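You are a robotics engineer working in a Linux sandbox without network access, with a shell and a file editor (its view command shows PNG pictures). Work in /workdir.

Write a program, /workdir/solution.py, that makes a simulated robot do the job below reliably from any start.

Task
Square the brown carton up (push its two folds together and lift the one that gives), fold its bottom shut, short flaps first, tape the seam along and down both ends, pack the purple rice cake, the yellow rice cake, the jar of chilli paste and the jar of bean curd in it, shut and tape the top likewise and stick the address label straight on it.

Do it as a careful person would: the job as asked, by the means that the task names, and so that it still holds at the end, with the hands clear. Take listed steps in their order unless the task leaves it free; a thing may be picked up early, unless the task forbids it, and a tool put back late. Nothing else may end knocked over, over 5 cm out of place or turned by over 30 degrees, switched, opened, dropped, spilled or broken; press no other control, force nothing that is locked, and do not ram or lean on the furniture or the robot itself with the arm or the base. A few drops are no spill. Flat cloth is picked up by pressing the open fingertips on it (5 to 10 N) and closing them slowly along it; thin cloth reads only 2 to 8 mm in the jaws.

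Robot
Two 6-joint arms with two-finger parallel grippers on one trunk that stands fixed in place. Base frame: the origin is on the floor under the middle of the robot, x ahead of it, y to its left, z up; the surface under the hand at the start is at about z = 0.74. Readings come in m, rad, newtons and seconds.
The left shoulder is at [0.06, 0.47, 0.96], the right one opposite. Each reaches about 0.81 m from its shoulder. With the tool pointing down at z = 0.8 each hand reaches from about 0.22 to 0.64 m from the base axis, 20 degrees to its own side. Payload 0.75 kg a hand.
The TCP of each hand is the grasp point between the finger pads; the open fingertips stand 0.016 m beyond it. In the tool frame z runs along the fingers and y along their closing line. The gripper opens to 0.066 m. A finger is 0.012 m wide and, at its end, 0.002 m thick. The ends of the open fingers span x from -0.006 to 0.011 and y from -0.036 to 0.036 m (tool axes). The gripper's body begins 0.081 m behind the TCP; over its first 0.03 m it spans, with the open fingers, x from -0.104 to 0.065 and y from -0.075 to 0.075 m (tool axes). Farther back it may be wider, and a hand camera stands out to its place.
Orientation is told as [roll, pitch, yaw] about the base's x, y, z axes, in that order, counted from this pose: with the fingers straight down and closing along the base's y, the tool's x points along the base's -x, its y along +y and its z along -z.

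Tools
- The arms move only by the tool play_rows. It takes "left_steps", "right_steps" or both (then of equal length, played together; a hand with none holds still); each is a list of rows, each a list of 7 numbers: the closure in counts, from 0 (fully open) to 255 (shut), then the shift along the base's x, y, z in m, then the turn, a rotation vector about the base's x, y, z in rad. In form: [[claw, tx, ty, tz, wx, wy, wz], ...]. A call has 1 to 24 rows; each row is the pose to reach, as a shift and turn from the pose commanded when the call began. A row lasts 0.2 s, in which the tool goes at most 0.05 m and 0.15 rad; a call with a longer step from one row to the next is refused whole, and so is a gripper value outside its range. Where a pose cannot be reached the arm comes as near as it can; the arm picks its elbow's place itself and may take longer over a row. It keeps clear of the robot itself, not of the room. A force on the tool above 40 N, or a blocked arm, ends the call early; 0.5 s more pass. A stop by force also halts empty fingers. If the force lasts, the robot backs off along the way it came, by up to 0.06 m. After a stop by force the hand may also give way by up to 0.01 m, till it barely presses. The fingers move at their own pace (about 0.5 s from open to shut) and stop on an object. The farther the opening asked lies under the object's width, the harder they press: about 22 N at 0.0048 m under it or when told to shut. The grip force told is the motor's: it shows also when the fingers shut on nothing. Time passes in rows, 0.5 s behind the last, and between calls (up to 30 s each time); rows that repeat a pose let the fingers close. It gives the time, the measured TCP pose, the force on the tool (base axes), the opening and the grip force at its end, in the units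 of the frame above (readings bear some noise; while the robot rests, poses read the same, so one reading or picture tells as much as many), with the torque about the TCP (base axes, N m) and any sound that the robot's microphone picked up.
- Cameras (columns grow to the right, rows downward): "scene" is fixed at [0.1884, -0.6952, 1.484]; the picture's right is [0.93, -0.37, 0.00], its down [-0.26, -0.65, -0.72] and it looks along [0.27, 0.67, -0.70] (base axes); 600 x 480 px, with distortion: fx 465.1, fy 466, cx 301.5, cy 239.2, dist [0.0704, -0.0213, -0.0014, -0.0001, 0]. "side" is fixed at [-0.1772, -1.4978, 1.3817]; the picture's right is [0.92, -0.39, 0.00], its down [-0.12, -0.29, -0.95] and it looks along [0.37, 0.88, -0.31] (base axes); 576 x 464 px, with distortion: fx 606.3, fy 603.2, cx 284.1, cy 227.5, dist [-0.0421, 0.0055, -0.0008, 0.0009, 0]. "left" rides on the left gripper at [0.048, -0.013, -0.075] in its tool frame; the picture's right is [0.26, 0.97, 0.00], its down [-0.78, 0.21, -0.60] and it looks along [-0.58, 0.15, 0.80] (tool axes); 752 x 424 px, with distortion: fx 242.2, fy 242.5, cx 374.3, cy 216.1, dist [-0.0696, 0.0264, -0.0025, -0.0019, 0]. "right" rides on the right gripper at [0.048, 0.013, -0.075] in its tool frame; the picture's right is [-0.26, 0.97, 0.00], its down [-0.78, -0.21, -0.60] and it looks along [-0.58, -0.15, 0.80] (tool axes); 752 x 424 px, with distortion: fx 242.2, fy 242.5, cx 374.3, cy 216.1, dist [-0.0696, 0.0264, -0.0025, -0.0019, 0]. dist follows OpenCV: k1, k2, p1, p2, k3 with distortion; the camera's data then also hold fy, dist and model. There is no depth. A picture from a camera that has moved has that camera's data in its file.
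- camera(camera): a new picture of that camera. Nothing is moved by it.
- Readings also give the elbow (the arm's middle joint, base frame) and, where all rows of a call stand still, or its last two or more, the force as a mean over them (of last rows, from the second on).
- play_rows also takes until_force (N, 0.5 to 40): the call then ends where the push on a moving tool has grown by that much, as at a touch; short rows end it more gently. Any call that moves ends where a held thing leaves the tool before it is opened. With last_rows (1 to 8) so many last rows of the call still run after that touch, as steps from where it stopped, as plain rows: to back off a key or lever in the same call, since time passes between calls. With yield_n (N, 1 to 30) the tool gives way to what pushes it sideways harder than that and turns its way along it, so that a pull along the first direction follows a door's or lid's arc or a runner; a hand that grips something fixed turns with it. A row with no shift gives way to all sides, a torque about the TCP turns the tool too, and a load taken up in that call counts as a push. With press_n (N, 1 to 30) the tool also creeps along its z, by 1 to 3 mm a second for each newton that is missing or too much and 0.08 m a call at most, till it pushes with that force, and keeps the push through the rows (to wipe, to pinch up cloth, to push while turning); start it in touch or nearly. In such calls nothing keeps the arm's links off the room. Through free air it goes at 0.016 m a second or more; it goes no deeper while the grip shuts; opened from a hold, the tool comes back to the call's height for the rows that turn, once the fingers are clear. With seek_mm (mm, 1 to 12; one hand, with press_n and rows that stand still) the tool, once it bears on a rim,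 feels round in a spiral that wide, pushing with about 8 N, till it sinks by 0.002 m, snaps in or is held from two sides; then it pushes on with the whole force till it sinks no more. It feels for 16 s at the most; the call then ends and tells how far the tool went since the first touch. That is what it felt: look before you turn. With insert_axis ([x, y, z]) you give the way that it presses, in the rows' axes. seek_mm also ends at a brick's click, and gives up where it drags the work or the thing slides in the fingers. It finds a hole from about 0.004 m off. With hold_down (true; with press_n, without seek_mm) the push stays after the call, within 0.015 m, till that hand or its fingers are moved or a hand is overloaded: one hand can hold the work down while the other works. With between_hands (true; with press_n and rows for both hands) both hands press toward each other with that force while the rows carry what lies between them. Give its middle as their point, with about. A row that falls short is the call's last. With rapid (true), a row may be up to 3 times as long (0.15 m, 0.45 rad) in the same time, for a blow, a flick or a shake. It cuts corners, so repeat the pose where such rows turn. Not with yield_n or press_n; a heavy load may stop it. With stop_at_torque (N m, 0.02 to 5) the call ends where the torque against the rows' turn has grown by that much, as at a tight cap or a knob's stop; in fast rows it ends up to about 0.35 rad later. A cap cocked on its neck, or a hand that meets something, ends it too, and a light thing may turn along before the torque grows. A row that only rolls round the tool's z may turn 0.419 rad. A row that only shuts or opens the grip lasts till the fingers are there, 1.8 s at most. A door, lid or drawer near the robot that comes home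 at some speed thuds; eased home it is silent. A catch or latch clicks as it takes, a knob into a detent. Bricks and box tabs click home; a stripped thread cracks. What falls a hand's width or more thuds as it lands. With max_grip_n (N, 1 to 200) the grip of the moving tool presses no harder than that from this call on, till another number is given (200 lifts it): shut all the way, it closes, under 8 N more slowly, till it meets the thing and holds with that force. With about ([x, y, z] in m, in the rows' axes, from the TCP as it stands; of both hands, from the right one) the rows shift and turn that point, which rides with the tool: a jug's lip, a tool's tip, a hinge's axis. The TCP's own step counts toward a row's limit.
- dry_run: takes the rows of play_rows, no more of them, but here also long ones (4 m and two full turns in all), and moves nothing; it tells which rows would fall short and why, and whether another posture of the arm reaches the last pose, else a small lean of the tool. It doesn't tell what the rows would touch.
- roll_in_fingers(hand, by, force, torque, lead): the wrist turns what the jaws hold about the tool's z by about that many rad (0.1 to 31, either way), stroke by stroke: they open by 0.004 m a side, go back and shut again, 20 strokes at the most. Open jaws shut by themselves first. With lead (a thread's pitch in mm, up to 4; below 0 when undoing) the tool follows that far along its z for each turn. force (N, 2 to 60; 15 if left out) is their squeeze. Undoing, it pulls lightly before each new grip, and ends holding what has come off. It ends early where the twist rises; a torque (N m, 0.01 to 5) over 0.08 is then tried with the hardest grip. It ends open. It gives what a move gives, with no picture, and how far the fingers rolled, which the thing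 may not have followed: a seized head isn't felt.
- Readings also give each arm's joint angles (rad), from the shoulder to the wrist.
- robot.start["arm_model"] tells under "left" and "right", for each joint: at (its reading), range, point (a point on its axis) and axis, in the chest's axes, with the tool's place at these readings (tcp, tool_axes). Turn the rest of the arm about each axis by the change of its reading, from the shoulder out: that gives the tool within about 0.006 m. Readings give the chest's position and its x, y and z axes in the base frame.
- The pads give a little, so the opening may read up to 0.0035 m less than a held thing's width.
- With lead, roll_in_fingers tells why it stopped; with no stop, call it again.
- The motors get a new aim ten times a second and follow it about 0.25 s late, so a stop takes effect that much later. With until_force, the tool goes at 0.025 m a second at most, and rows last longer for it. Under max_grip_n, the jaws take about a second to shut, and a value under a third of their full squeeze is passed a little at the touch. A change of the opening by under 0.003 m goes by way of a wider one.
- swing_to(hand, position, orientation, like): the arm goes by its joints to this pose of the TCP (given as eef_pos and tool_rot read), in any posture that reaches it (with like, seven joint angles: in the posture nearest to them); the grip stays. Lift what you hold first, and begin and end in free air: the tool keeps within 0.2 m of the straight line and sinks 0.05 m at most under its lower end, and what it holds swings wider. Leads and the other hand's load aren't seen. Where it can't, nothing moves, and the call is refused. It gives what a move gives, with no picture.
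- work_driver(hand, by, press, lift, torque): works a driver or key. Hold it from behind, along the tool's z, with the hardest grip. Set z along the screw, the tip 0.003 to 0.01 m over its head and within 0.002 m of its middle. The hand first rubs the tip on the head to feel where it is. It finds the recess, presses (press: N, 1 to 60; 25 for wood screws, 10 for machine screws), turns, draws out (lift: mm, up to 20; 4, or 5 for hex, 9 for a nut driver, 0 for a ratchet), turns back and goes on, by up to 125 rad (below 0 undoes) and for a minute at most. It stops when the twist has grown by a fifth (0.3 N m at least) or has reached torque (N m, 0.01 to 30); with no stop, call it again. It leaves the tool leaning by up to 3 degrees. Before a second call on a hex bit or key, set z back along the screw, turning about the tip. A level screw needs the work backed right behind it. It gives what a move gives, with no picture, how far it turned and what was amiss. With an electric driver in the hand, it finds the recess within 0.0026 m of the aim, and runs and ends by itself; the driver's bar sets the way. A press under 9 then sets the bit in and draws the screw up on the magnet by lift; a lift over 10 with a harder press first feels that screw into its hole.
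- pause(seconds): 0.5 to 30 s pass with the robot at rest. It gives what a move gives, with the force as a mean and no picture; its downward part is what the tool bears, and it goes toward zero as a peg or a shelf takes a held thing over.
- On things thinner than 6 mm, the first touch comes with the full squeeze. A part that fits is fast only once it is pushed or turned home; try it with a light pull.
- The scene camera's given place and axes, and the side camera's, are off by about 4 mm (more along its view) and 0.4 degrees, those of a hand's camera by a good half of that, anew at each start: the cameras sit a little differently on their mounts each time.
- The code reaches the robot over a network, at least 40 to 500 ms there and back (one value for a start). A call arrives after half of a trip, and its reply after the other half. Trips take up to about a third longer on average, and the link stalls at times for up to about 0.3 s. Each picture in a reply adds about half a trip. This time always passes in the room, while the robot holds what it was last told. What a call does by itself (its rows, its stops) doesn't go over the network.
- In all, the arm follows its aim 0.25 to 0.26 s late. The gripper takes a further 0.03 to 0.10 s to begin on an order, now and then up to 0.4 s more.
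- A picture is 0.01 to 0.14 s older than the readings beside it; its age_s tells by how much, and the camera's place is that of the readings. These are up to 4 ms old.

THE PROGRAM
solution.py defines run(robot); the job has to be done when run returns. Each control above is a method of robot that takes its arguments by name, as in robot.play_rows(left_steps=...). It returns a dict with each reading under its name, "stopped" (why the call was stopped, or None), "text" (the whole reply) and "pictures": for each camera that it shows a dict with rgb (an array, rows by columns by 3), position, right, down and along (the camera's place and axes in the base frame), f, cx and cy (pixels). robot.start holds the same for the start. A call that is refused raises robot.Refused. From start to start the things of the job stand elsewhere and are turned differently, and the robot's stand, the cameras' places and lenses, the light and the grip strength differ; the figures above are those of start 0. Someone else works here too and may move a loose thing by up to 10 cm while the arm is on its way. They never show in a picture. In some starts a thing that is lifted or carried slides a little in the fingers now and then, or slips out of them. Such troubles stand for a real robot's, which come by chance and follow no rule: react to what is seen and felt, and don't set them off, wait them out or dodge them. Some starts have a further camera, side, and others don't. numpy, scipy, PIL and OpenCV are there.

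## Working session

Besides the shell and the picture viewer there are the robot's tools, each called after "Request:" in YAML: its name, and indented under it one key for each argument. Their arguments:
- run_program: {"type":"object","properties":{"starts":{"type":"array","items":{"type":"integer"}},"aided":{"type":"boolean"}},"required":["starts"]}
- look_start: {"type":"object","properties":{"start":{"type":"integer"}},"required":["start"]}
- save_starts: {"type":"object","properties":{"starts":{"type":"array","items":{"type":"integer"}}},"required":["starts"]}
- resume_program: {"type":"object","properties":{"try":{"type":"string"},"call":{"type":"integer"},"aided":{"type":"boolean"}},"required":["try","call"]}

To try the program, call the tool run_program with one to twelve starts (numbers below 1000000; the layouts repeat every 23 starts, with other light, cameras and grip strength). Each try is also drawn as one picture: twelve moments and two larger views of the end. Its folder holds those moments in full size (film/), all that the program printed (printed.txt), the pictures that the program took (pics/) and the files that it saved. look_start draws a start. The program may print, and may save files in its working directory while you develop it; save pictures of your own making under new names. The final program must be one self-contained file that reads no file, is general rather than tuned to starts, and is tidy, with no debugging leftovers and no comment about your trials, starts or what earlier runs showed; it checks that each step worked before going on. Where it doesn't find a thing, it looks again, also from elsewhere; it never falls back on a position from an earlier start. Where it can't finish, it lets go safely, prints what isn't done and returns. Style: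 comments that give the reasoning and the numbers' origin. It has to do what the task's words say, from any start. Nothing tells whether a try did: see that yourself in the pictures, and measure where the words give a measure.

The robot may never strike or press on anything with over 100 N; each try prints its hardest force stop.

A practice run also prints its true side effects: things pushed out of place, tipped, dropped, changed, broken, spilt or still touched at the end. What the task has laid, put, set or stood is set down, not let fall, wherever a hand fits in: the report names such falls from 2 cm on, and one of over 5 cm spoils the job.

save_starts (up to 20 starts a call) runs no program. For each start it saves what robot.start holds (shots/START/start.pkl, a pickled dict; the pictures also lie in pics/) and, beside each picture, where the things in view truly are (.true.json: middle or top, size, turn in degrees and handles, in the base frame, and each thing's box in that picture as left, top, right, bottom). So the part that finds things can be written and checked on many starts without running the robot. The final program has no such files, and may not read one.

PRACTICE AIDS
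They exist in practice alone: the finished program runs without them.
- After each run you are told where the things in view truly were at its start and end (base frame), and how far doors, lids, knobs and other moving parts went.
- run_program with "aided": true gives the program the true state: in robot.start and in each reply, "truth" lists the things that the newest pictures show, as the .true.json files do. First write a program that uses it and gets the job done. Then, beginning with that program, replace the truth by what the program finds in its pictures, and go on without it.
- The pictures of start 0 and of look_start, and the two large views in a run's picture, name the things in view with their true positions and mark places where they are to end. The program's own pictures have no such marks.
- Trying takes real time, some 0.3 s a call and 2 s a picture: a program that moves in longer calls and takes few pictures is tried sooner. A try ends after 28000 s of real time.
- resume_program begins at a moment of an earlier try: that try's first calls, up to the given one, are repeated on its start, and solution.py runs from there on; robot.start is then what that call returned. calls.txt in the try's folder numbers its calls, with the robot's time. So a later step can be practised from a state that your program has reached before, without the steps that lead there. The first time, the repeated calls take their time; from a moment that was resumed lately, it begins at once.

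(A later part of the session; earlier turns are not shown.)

View /workdir/pics/t.png

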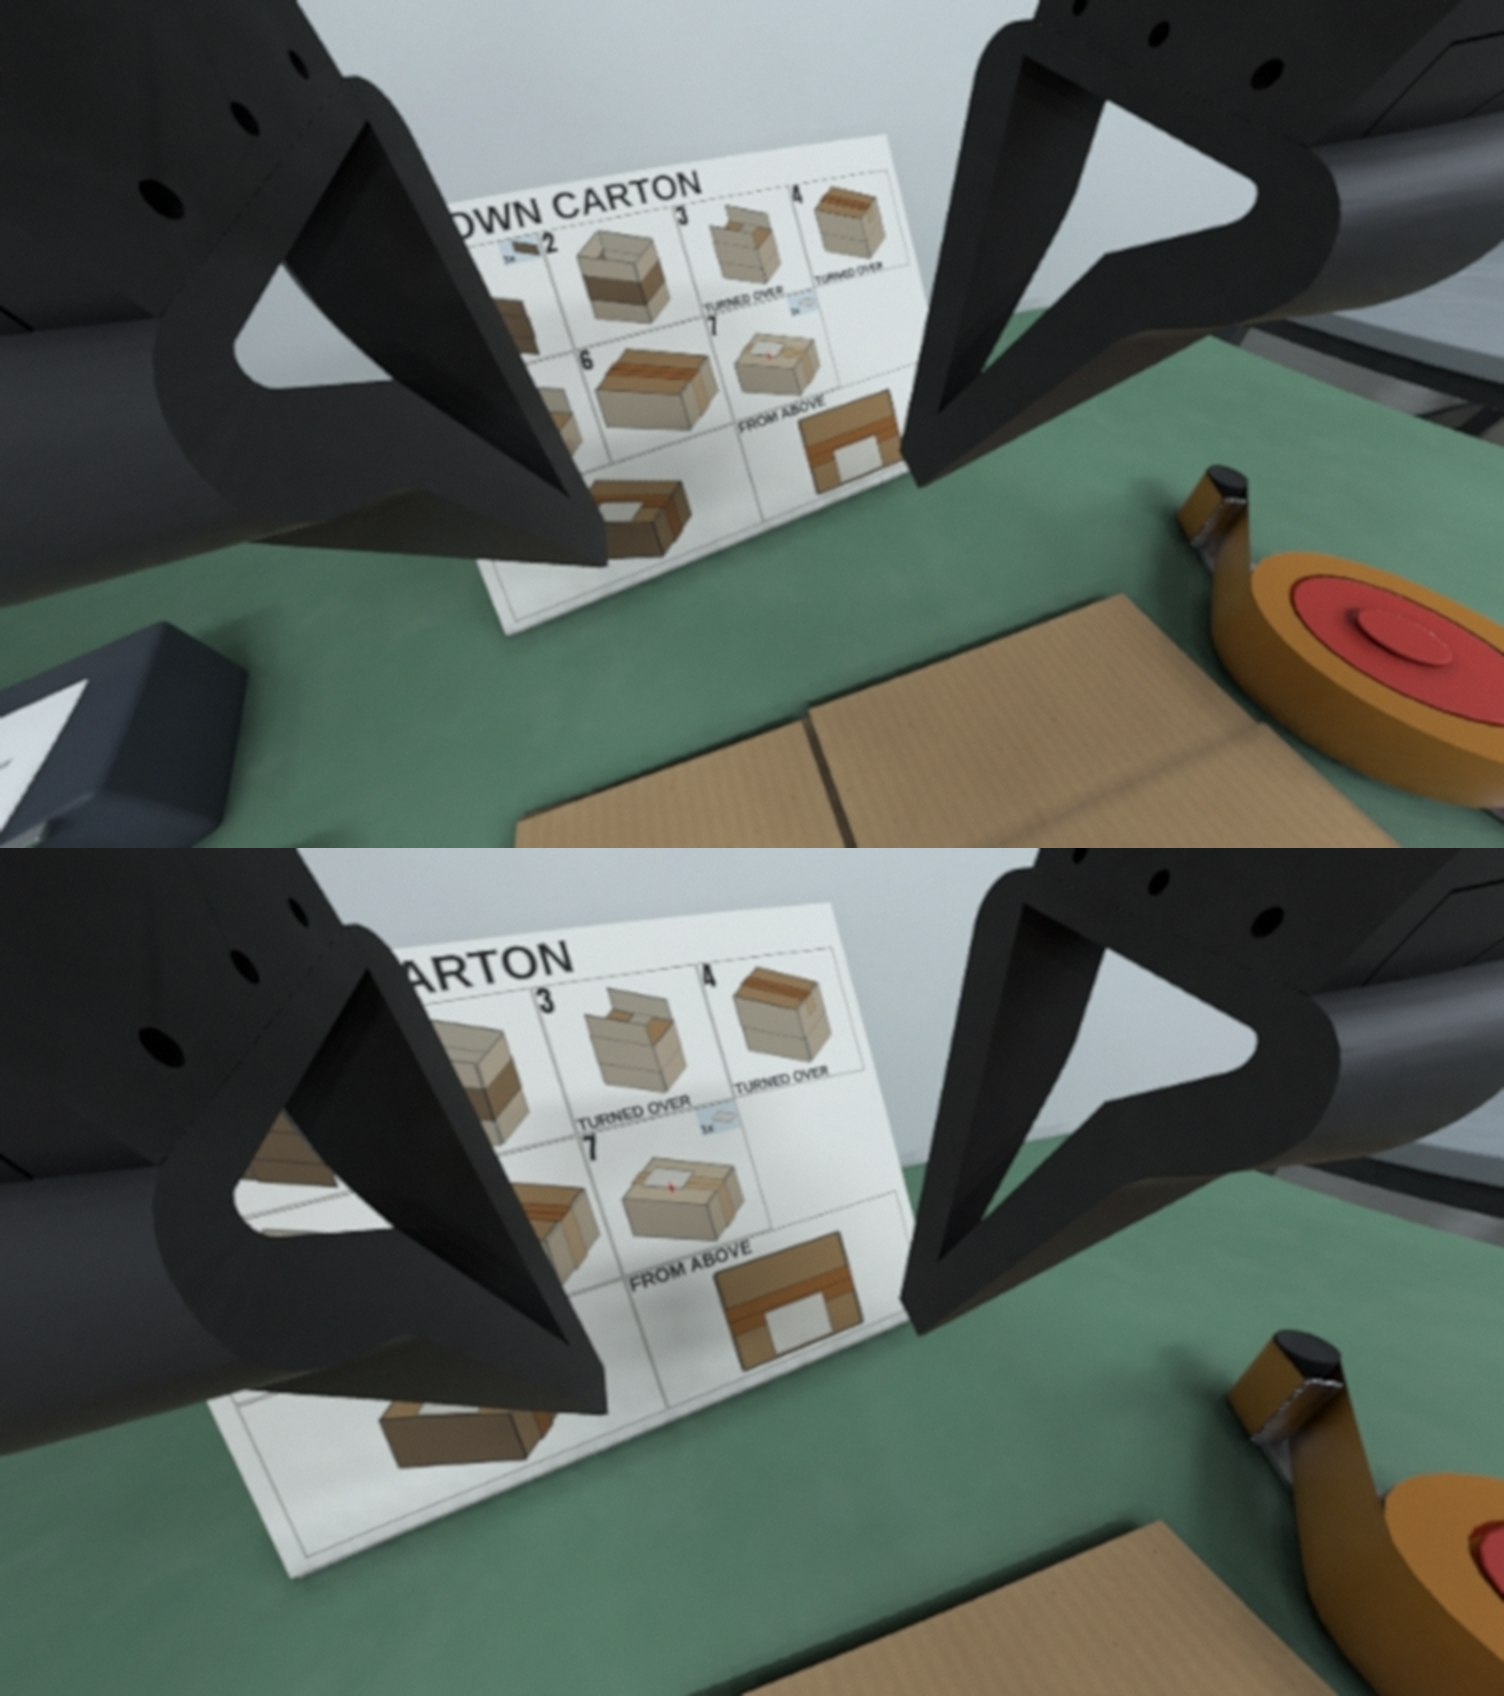

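```bash
cd /workdir; python3 - <<'EOF'
import pickle, numpy as np
from scipy.spatial.transform import Rotation as Rot
np.set_printoptions(precision=4,suppress=True)
for i in [0,1,2,7]:
    s=pickle.load(open(f'shots/{i}/start.pkl','rb'))
    for side in ['left','right']:
        m=s['arm_model'][side]
        P=np.array(m['point']);A=np.array(m['axis']);q=np.array(m['at']);tcp=np.array(m['tcp']);R=np.array(m['tool_axes']).T
        # undo joints from the wrist to the base
        for j in range(7):
            if np.linalg.norm(A[j])<.5: continue
            r=Rot.from_rotvec(-q[j]*A[j]/np.linalg.norm(A[j])).as_matrix()
            p0=P[j].copy()
            P[j:]=(P[j:]-p0)@r.T+p0; A[j:]=A[j:]@r.T; tcp=r@(tcp-p0)+p0; R=r@R
        print(i,side); print(np.c_[P,A]); print(tcp); print(R)
    if i==1: break
EOF
```

```text
0 left
[[ 0.06    0.47   -0.048   0.      0.     -1.    ]
 [ 0.06    0.47    0.      0.0001  1.      0.    ]
 [ 0.06    0.47    0.      0.      0.      0.    ]
 [ 0.1196  0.47    0.3     0.0001  1.      0.    ]
 [ 0.1196  0.47    0.4999 -0.     -0.0001 -1.    ]
 [ 0.1196  0.47    0.6     0.0001  1.     -0.    ]
 [ 0.1196  0.4701  0.7048 -0.0001 -0.     -1.    ]]
[0.1196 0.47   0.7998]
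[[ 1.      0.0008 -0.0007]
 [-0.0009  1.      0.    ]
 [ 0.0007 -0.      1.    ]]
0 right
[[ 0.06   -0.47   -0.0481  0.      0.      1.    ]
 [ 0.06   -0.47    0.     -0.      1.     -0.    ]
 [ 0.06   -0.47    0.      0.      0.      0.    ]
 [ 0.1195 -0.47    0.3    -0.      1.      0.    ]
 [ 0.1195 -0.47    0.5     0.0001 -0.      1.    ]
 [ 0.1195 -0.47    0.6    -0.      1.      0.    ]
 [ 0.1194 -0.4701  0.7048  0.0001 -0.      1.    ]]
[ 0.1194 -0.4701  0.7997]
[[ 1.     -0.0008 -0.0007]
 [ 0.0008  1.     -0.    ]
 [ 0.0007 -0.      1.    ]]
1 left
[[ 0.06    0.47   -0.048   0.      0.     -1.    ]
 [ 0.06    0.47    0.     -0.0001  1.      0.    ]
 [ 0.06    0.47    0.      0.      0.      0.    ]
 [ 0.1195  0.47    0.3    -0.0001  1.      0.    ]
 [ 0.1195  0.47    0.5    -0.     -0.     -1.    ]
 [ 0.1195  0.47    0.6    -0.0001  1.      0.    ]
 [ 0.1195  0.47    0.7049  0.      0.0001 -1.    ]]
[0.1194 0.47   0.7998]
[[ 1.      0.0006 -0.0008]
 [-0.0006  1.     -0.0001]
 [ 0.0008  0.0001  1.    ]]
1 right
[[ 0.06   -0.47   -0.0481  0.      0.      1.    ]
 [ 0.06   -0.47   -0.      0.0001  1.      0.    ]
 [ 0.06   -0.47   -0.      0.      0.      0.    ]
 [ 0.1196 -0.47    0.3     0.0001  1.     -0.    ]
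 [ 0.1196 -0.47    0.4999 -0.0001  0.      1.    ]
 [ 0.1195 -0.47    0.5999  0.0001  1.     -0.    ]
 [ 0.1195 -0.47    0.7047 -0.0001 -0.      1.    ]]
[ 0.1195 -0.47    0.7997]
[[ 1.     -0.0007 -0.0009]
 [ 0.0007  1.     -0.    ]
 [ 0.001  -0.      1.    ]]
```

```bash
mkdir -p /workdir/dev; cd /workdir; cat > dev/kin.py <<'EOF'
import numpy as np
from scipy.spatial.transform import Rotation as Rot

def vec(*a): return np.array(a, float)
def unit(v): return np.asarray(v, float) / np.linalg.norm(v)
def rot(v): return Rot.from_rotvec(np.asarray(v, float)).as_matrix()
def rotvec(R): return Rot.from_matrix(R).as_rotvec()
X, Y, Z = np.eye(3)
DOWN = np.diag([-1.0, 1.0, -1.0])
def from_rpy(rpy): return Rot.from_euler('xyz', rpy).as_matrix() @ DOWN
def to_rpy(R): return Rot.from_matrix(R @ DOWN).as_euler('xyz')
def frame(z, y):
    z = unit(z); y = unit(np.asarray(y, float) - z * np.dot(y, z))
    return np.column_stack([np.cross(y, z), y, z])
def frame_zx(z, x):
    z = unit(z); x = unit(np.asarray(x, float) - z * np.dot(x, z))
    return np.column_stack([x, np.cross(z, x), z])

SHOULDER = {'left': vec(0.06, 0.47, 0.96), 'right': vec(0.06, -0.47, 0.96)}
SIGN = {'left': -1.0, 'right': 1.0}
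UPPER = vec(0.05955, 0, 0.3); FORE = 0.3; HAND = 0.1998
LO = vec(-3.05433, -1.81514, 0.03491, -3.05433, -1.8326, -3.05433)
HI = vec(3.05433, 1.22173, 3.10669, 3.05433, 2.19911, 3.05433)

def fk(side, q, links=False):
    s = SIGN[side]
    R1 = rot(Z * s * q[0]) @ rot(Y * q[1])
    elbow = SHOULDER[side] + R1 @ UPPER
    R2 = R1 @ rot(Y * q[2])
    wrist = elbow + R2[:, 2] * FORE
    R = R2 @ rot(Z * s * q[3]) @ rot(Y * q[4]) @ rot(Z * s * q[5])
    p = wrist + R[:, 2] * HAND
    return (p, R, elbow, wrist) if links else (p, R)

def ik(side, p, R, margin=0.0):
    """Both wrist postures that reach the pose (elbow up), inside the joint ranges."""
    s = SIGN[side]
    w = p - R[:, 2] * HAND - SHOULDER[side]
    a = np.arctan2(w[1], w[0]); r = np.hypot(w[0], w[1]); d = np.linalg.norm(w)
    U = np.linalg.norm(UPPER); off = np.arctan2(UPPER[0], UPPER[2])
    c = (d * d - U * U - FORE * FORE) / (2 * U * FORE)
    if abs(c) > 1: return []
    bend = np.arccos(c)
    q1 = np.arctan2(r, w[2]) - np.arctan2(FORE * np.sin(bend), U + FORE * np.cos(bend)) - off
    q2 = bend + off
    M = (rot(Z * a) @ rot(Y * (q1 + q2))).T @ R
    out = []
    for k in (1, -1):
        q4 = k * np.arccos(np.clip(M[2, 2], -1, 1))
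        q3 = np.arctan2(k * M[1, 2], k * M[0, 2]); q5 = np.arctan2(k * M[2, 1], -k * M[2, 0])
        q = vec(s * a, q1, q2, s * q3, q4, s * q5)
        if np.all(q >= LO + margin) and np.all(q <= HI - margin): out.append(q)
    return out
EOF
python3 - <<'EOF'
import sys; sys.path.insert(0,'/workdir/dev')
from kin import *
import pickle
np.set_printoptions(precision=4,suppress=True)
s=pickle.load(open('/workdir/shots/2/start.pkl','rb'))
for side in ['left','right']:
    q=np.delete(s[side+'_joint angles'],2)
    p,R=fk(side,q); print(p,to_rpy(R),s[side+'_eef_pos'],s[side+'_tool_rot'], q, ik(side,p,R))
p,R=fk('right',np.delete([0.721, 0.656, 0.0, 0.796, -0.225, 1.463, 0.733],2)); print(p,to_rpy(R))
EOF
cat > solution.py <<'EOF'
import sys; sys.path.insert(0,'/workdir/dev')
from kin import *
import time
def run(robot):
    def go(p,R,hand='right'):
        print('ik',ik(hand,np.array(p),R))
        try:
            r=robot.swing_to(hand=hand, position=list(p), orientation=list(to_rpy(R)))
            print(r[hand+'_eef_pos'], r[hand+'_tool_rot'], r[hand+'_joint angles'], r['stopped'])
            r=robot.camera(camera=hand)
            for t in r['truth'] if isinstance(r['truth'],list) else [r['truth']]:
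                if 'gun' in str(t) or 'tape' in str(t): print(t)
        except robot.Refused as e: print('refused',e)
    go([0.47,-0.49,0.95], from_rpy([0,0.6,0]))
    go([0.50,-0.49,0.86], from_rpy([0,0.6,0]))
    go([0.55,-0.49,0.83], from_rpy([0,0.3,0]))
    go([0.55,-0.55,0.90], from_rpy([0,0.0,0]))
    go([0.55,-0.64,0.82], from_rpy([0,-0.4,1.57]))
    go([0.45,-0.66,0.82], from_rpy([0,-0.4,1.57]))
    go([0.55,-0.55,0.95], from_rpy([0,0.0,0]))
    go([0.55,-0.36,0.82], from_rpy([0,-0.2,-1.57]))
    r=robot.play_rows(right_steps=[[0,0,0,0.02,0,0,0],[0,0,0,0.04,0,0,0]]); print(r['text']); print(r.keys(), r['pictures'].keys())
    r=robot.dry_run(right_steps=[[0,0,0,0.02,0,0,0],[0,0.9,0,0.04,0,0,0]]); print(r['text']); print(r.keys())
EOF
```

```text
[0.3369 0.2489 1.0932] [ 0.0133  0.0168 -0.0019] [0.3372, 0.249, 1.0936] [0.014, 0.016, 0.0] [0.674 0.003 1.457 0.    1.703 0.672] [array([ 0.674,  0.003,  1.457, -0.   ,  1.703,  0.672])]
[ 0.3939 -0.4697  1.0335] [-0.0021  0.0214 -0.0008] [0.3943, -0.4694, 1.0341] [-0.002, 0.019, -0.004] [ 0.002 -0.066  1.737 -0.002  1.492  0.003] [array([ 0.002, -0.066,  1.737, -0.002,  1.492,  0.003])]
[ 0.5192 -0.1255  1.0072] [-0.017  -0.3185 -0.0105]
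```

Request:
run_program:
  starts: [2]
  aided: true

```text
start 2: the program ran to its end; ended at 19 s after 18 calls; force stops 0; side effects: none; picture: runs/004_start2/film.png
truly, at the start (base frame, m): brown carton middle [0.395, -0.072, 0.742], turned -88.0 degrees; purple rice cake middle [0.24, 0.118, 0.758], turned -81.0 degrees; brown carton inside top [0.346, -0.074, 0.828], turned -88.0 degrees; yellow rice cake middle [0.298, 0.314, 0.758], turned -73.0 degrees; jar of chilli paste middle [0.257, 0.216, 0.769], turned 61.0 degrees; jar of bean curd middle [0.562, 0.224, 0.769], turned -27.0 degrees; address label middle [0.411, 0.146, 0.815], turned -73.0 degrees; red tape gun middle [0.474, -0.486, 0.769], turned -4.0 degrees; label feeder middle [0.436, 0.154, 0.777], turned -73.0 degrees; brown carton right wall middle [0.401, -0.277, 0.745], turned to 2.0 degrees (shut 90.0, open 0.0); brown carton right bottom flap middle [0.307, -0.28, 0.745], turned to -0.0 degrees (shut 90.0, open 0.0); brown carton back wall middle [0.4, -0.242, 0.752], turned to 178.0 degrees (shut 90.0, open 0.0); brown carton right top flap middle [0.496, -0.274, 0.745], turned to -0.0 degrees (shut 90.0, open 0.0); brown carton back bottom flap middle [0.302, -0.245, 0.752], turned to 0.0 degrees (shut 90.0, open 0.0); brown carton back top flap middle [0.499, -0.239, 0.752], turned to 0.0 degrees (shut 90.0, open 0.0)
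truly, at the end (base frame, m): brown carton middle [0.395, -0.072, 0.742], turned -88.0 degrees; purple rice cake middle [0.24, 0.118, 0.758], turned -81.0 degrees; brown carton inside top [0.346, -0.074, 0.828], turned -88.0 degrees; yellow rice cake middle [0.298, 0.314, 0.758], turned -73.0 degrees; jar of chilli paste middle [0.257, 0.216, 0.769], turned 61.0 degrees; jar of bean curd middle [0.562, 0.224, 0.769], turned -27.0 degrees; address label middle [0.411, 0.146, 0.815], turned -73.0 degrees; brown carton right top flap middle [0.496, -0.274, 0.745], turned to -0.0 degrees (shut 90.0, open 0.0); red tape gun middle [0.474, -0.486, 0.769], turned -4.0 degrees; brown carton back top flap middle [0.499, -0.239, 0.752], turned to 0.0 degrees (shut 90.0, open 0.0); brown carton right wall middle [0.401, -0.277, 0.745], turned to 2.0 degrees (shut 90.0, open 0.0); brown carton back wall middle [0.4, -0.242, 0.752], turned to 178.0 degrees (shut 90.0, open 0.0); brown carton right bottom flap middle [0.307, -0.28, 0.745], turned to -0.0 degrees (shut 90.0, open 0.0); brown carton back bottom flap middle [0.302, -0.245, 0.752], turned to 0.0 degrees (shut 90.0, open 0.0); leaflet middle [0.736, -0.12, 0.873], turned -86.0 degrees; brown carton front top flap middle [0.494, -0.069, 0.742], turned to 0.0 degrees (shut 90.0, open 0.0)
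truly, parts that move: brown carton right wall turns from 90 (shut) to 0 (open) degrees: 2 at the start, 2 to 2 on the way, 2 at the end; brown carton right bottom flap turns from 90 (shut) to 0 (open) degrees: -0 at the start, -0 to -0 on the way, -0 at the end; brown carton back wall turns from 90 (shut) to 0 (open) degrees: 178 at the start, 178 to 178 on the way, 178 at the end; brown carton right top flap turns from 90 (shut) to 0 (open) degrees: -0 at the start, -0 to -0 on the way, -0 at the end; brown carton back bottom flap turns from 90 (shut) to 0 (open) degrees: 0 at the start, 0 to 0 on the way, 0 at the end; brown carton back top flap turns from 90 (shut) to 0 (open) degrees: 0 at the start, 0 to 0 on the way, 0 at the end; brown carton front top flap turns from 90 (shut) to 0 (open) degrees: 0 at the start, 0 to 0 on the way, 0 at the end
.474, -0.486, 0.769], 'size': [0.307, 0.125, 0.058], 'yaw': -4.0, 'tilt': 0, 'foot_top_z': [0.74, 0.798], 'handles': [[0.38, -0.497, 0.769]]}
ik [array([-0.16183743,  0.51442239,  1.1970798 ,  0.        ,  1.43009047,
       -0.16183743])]
[0.5445, -0.551, 0.9271] [0.014, 0.049, 0.003] [-0.168, 0.548, 0.0, 1.218, 0.005, 1.428, -0.173] None
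{'name': 'red tape gun', 'centre': [0.474, -0.486, 0.769], 'size': [0.307, 0.125, 0.058], 'yaw': -4.0, 'tilt': 0, 'foot_top_z': [0.74, 0.798], 'handles': [[0.38, -0.497, 0.769]]}
ik [array([ 0.29651138,  0.71865202,  1.30323749, -0.20648419,  1.18623338,
        1.95059371]), array([ 0.29651138,  0.71865202,  1.30323749,  2.93510847, -1.18623338,
       -1.19099894])]
[0.5483, -0.3613, 0.8155] [-0.012, -0.197, -1.567] [0.293, 0.726, 0.0, 1.306, -0.201, 1.185, 1.943] None
{'name': 'red tape gun', 'centre': [0.474, -0.486, 0.769], 'size': [0.307, 0.125, 0.058], 'yaw': -4.0, 'tilt': 0, 'foot_top_z': [0.74, 0.798], 'handles': [[0.38, -0.497, 0.769]]}
time: 18.6
left_eef_pos: [0.3371, 0.2491, 1.0933]
left_tool_rot: [0.014, 0.016, 0.0]
left_wrist_force: [-1.3, -0.1, 0.4]
left_wrist_torque: [-0.03, -0.03, 0.0]
left_grip_width: 0.0663
left_grip_force: 0.0
left_joint angles: [0.674, 0.003, 0.0, 1.457, 0.0, 1.703, 0.672]
left_elbow: [0.1067, 0.4294, 1.2583]
right_eef_pos: [0.5421, -0.3634, 0.8375]
right_tool_rot: [-0.047, -0.211, -1.567]
right_wrist_force: [-0.4, -0.1, -1.4]
right_wrist_torque: [-0.04, -0.05, -0.02]
right_grip_width: 0.0661
right_grip_force: 0.1
right_joint angles: [0.293, 0.696, 0.0, 1.285, -0.195, 1.272, 1.932]
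right_elbow: [0.2882, -0.3995, 1.1539]
right joints allow a turn about the tool's z of: [1.047, -4.887]
chest position: [0.0001, -0.0001, 0.9599]
chest axes: [[1.0, 0.0, 0.0], [0.0, 1.0, 0.0], [0.0, 0.0, 1.0]]
dict_keys(['stopped', 'text', 'time', 'left_eef_pos', 'left_tool_rot', 'left_wrist_force', 'left_wrist_torque', 'left_grip_width', 'left_grip_force', 'left_joint angles', 'left_elbow', 'right_eef_pos', 'right_tool_rot', 'right_wrist_force', 'right_wrist_torque', 'right_grip_width', 'right_grip_force', 'right_joint angles', 'right_elbow', "right joints allow a turn about the tool's z of", 'chest position', 'chest axes', 'truth', 'pictures']) dict_keys([])
right hand would fall short: row 2 (row 2: joint 2 at its end (1 is at the shoulder); short by 0.815 m and 0.0 rad; no clear posture reaches the last pose from here)
dict_keys(['stopped', 'text', 'right hand would fall short', 'truth', 'pictures'])
```

```bash
cd /workdir; cat > dev/m.py <<'EOF'
#!/usr/bin/env python3
"""montage: m.py [-c cols] [-s scale] [-r] [-k x0,y0,x1,y1] files... -> pics/t.png"""
import sys, os, argparse
from PIL import Image, ImageDraw
ap=argparse.ArgumentParser(); ap.add_argument('-c',type=int,default=2); ap.add_argument('-s',type=float,default=1); ap.add_argument('-r',action='store_true'); ap.add_argument('-k'); ap.add_argument('-g',type=float,default=1); ap.add_argument('-o',default='/workdir/pics/t.png'); ap.add_argument('f',nargs='+')
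a=ap.parse_args()
ims=[]
for f in a.f:
    im=Image.open(f).convert('RGB')
    if a.k: im=im.crop(tuple(int(x) for x in a.k.split(',')))
    if a.r and ('left' in f or 'right' in f): im=im.rotate(180)
    if a.g!=1: im=im.point(lambda v:int(255*(v/255)**a.g))
    im=im.resize((int(im.width*a.s),int(im.height*a.s)),Image.LANCZOS)
    ImageDraw.Draw(im).text((3,3),os.path.basename(f)[:-4],fill=(255,255,0)); ims.append(im)
w=max(i.width for i in ims); h=max(i.height for i in ims); c=min(a.c,len(ims)); r=-(-len(ims)//c)
W=Image.new('RGB',(w*c,h*r))
for k,im in enumerate(ims): W.paste(im,((k%c)*w,(k//c)*h))
W.save(a.o); print(W.size)
EOF
chmod +x dev/m.py; head -c 2500 runs/004_start2/printed.txt | grep -v name | grep -v '^ik' ; ls runs/004_start2/pics; dev/m.py -c 2 -g 0.75 runs/004_start2/pics/0{02,04,06,08,10,12,14,16}_right.png
```

```text
       -0.04154545])]
[0.4673, -0.4884, 0.9431] [0.0, 0.616, -0.002] [-0.035, 0.648, 0.0, 1.114, -0.021, 1.997, -0.037] None
       -0.03634199])]
[0.4941, -0.4889, 0.8535] [0.002, 0.625, 0.002] [-0.035, 0.864, 0.0, 1.028, -0.021, 1.876, -0.037] None
       -0.0346147 ])]
[0.5454, -0.4904, 0.8209] [-0.005, 0.33, 0.003] [-0.035, 0.867, 0.0, 1.038, -0.017, 1.567, -0.037] None
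       -0.16183743])]
[0.5471, -0.5501, 0.8828] [0.005, 0.04, -0.007] [-0.162, 0.592, 0.0, 1.295, -0.002, 1.297, -0.157] None
       -2.13023145]), array([-0.46826887,  0.86964296,  1.05516757, -2.78202067, -1.4154743 ,
        1.01136121])]
[0.5448, -0.6371, 0.8112] [0.03, -0.407, 1.557] [-0.466, 0.88, 0.0, 1.07, 0.353, 1.415, -2.124] None
       -2.32727103]), array([-0.60180544,  0.62020091,  1.5349172 , -2.79516135, -1.24040072,
        0.81432162])]
[0.4473, -0.6567, 0.8059] [0.032, -0.417, 1.555] [-0.599, 0.656, 0.0, 1.531, 0.346, 1.241, -2.321] None
000_left.json
000_left.png
000_right.json
000_right.png
000_scene.json
000_scene.png
000_side.json
000_side.png
002_right.json
002_right.png
004_right.json
004_right.png
006_right.json
006_right.png
009_right.json
009_right.png
011_right.json
011_right.png
014_right.json
014_right.png
016_right.json
016_right.png
019_right.json
019_right.pngTraceback (most recent call last):
  File "/workdir/dev/m.py", line 9, in <module>
    im=Image.open(f).convert('RGB')
       ~~~~~~~~~~^^^
    fp = builtins.open(filename, "rb")
FileNotFoundError: [Errno 2] No such file or directory: 'runs/004_start2/pics/008_right.png'
```

View /workdir/pics/t.png

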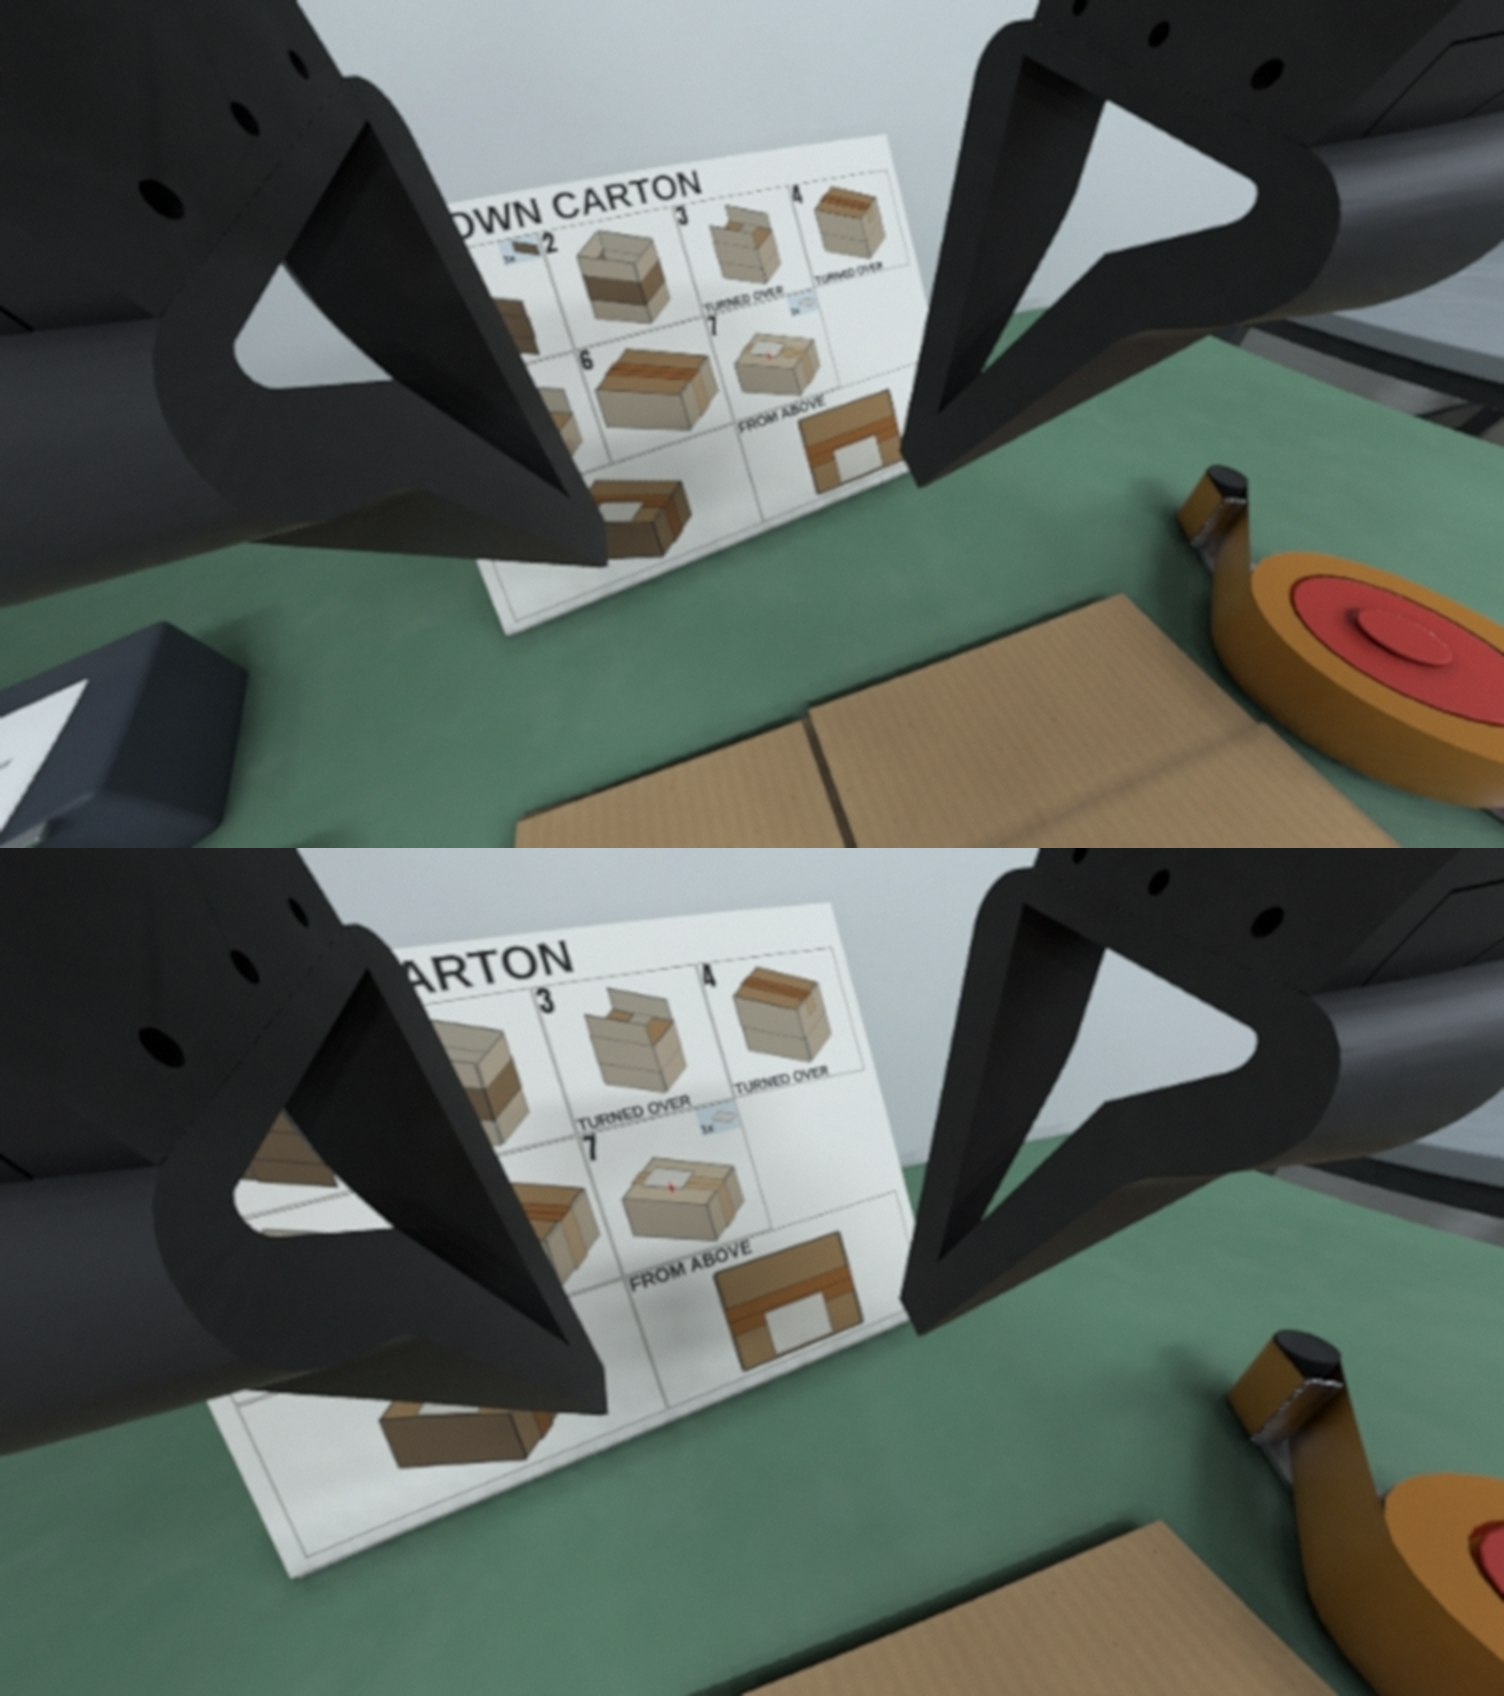

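```bash
cd /workdir; dev/m.py -c 2 -g 0.75 $(ls runs/004_start2/pics/*_right.png | tail -8)
```

```text
(1504, 1696)
```

View /workdir/pics/t.png

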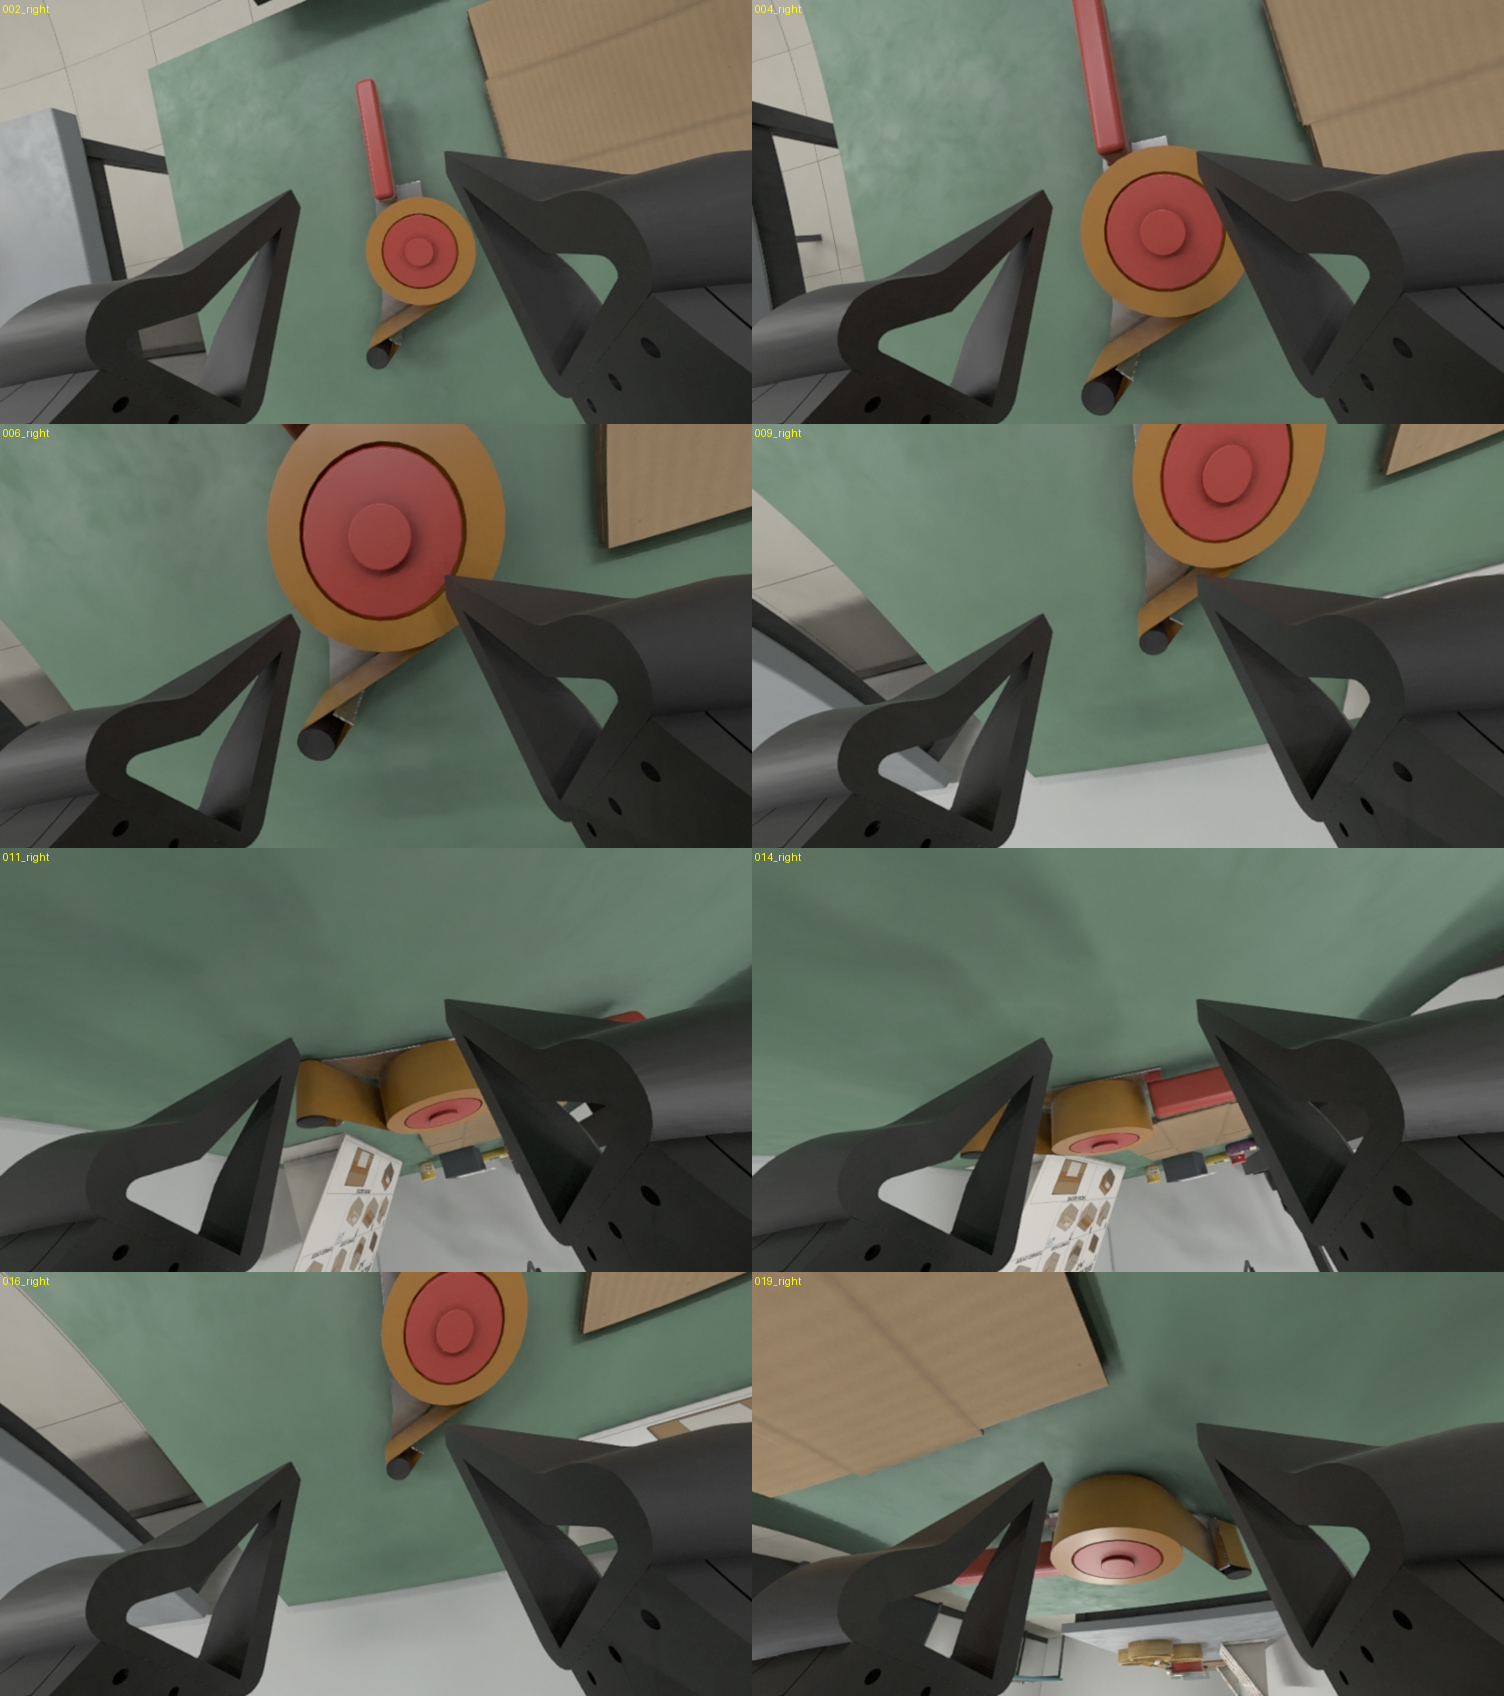

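```bash
cd /workdir; python3 - <<'EOF'
from PIL import Image
a=Image.open('runs/004_start2/pics/006_right.png').crop((280,200,440,350)).resize((640,600),Image.LANCZOS)
b=Image.open('runs/004_start2/pics/019_right.png').crop((400,210,528,330)).resize((640,600),Image.LANCZOS)
W=Image.new('RGB',(1280,600)); W.paste(a,(0,0)); W.paste(b,(640,0)); W=W.point(lambda v:int(255*(v/255)**.6)); W.save('pics/t.png')
EOF
cat > dev/cam.py <<'EOF'
import json, numpy as np, cv2
from PIL import Image
def load(path):
    path=path[:-4] if path.endswith('.png') else path
    d=json.load(open(path+'.json')); d['rgb']=np.array(Image.open(path+'.png').convert('RGB'))
    for k in ('position','right','down','along','dist'): d[k]=np.array(d[k],float)
    return d
def KR(c):
    return np.array([[c['f'],0,c['cx']],[0,c['fy'],c['cy']],[0,0,1]]), np.array([c['right'],c['down'],c['along']])
def proj(c,P):
    K,R=KR(c); P=(np.atleast_2d(P)-c['position'])@R.T
    return cv2.projectPoints(P.astype(float),np.zeros(3),np.zeros(3),K,c['dist'])[0][:,0]
def rays(c,uv):
    K,R=KR(c); n=cv2.undistortPoints(np.array(uv,float).reshape(-1,1,2),K,c['dist'])[:,0]
    return np.c_[n,np.ones(len(n))]@R
def onz(c,uv,z):
    d=rays(c,uv); return c['position']+d*((z-c['position'][2])/d[:,2])[:,None]
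def ortho(c,x0,x1,y0,y1,z,res=0.001):
    xs=np.arange(x1,x0,-res); ys=np.arange(y1,y0,-res); Y,X=np.meshgrid(ys,xs)
    uv=proj(c,np.c_[X.ravel(),Y.ravel(),np.full(X.size,z)]).astype(np.float32).reshape(*X.shape,2)
    return cv2.remap(c['rgb'],uv[...,0],uv[...,1],cv2.INTER_CUBIC)
EOF
python3 - <<'EOF'
import sys; sys.path.insert(0,'/workdir/dev')
from cam import *
c=load('/workdir/runs/004_start2/pics/004_right')
x0,x1,y0,y1=0.28,0.68,-0.6,-0.38
ims=[]
for f,z in [('004',0.796),('002',0.785),('004',0.742)]:
    c=load(f'/workdir/runs/004_start2/pics/{f}_right')
    im=ortho(c,x0,x1,y0,y1,z,0.0005); im=(255*(im/255)**.7).astype(np.uint8)
    for x in np.arange(x0,x1,0.02): cv2.line(im,(0,int((x1-x)/.0005)),(12,int((x1-x)/.0005)),(255,255,0)); cv2.putText(im,'%.2f'%x,(14,int((x1-x)/.0005)+4),0,.35,(255,255,0))
    for y in np.arange(y0,y1,0.02): cv2.line(im,(int((y1-y)/.0005),0),(int((y1-y)/.0005),12),(255,255,0)); cv2.putText(im,'%.2f'%-y,(int((y1-y)/.0005)-12,24),0,.35,(255,255,0))
    ims.append(im)
Image.fromarray(np.hstack(ims)).save('/workdir/pics/u.png')
EOF
```

```text
(no output)
```

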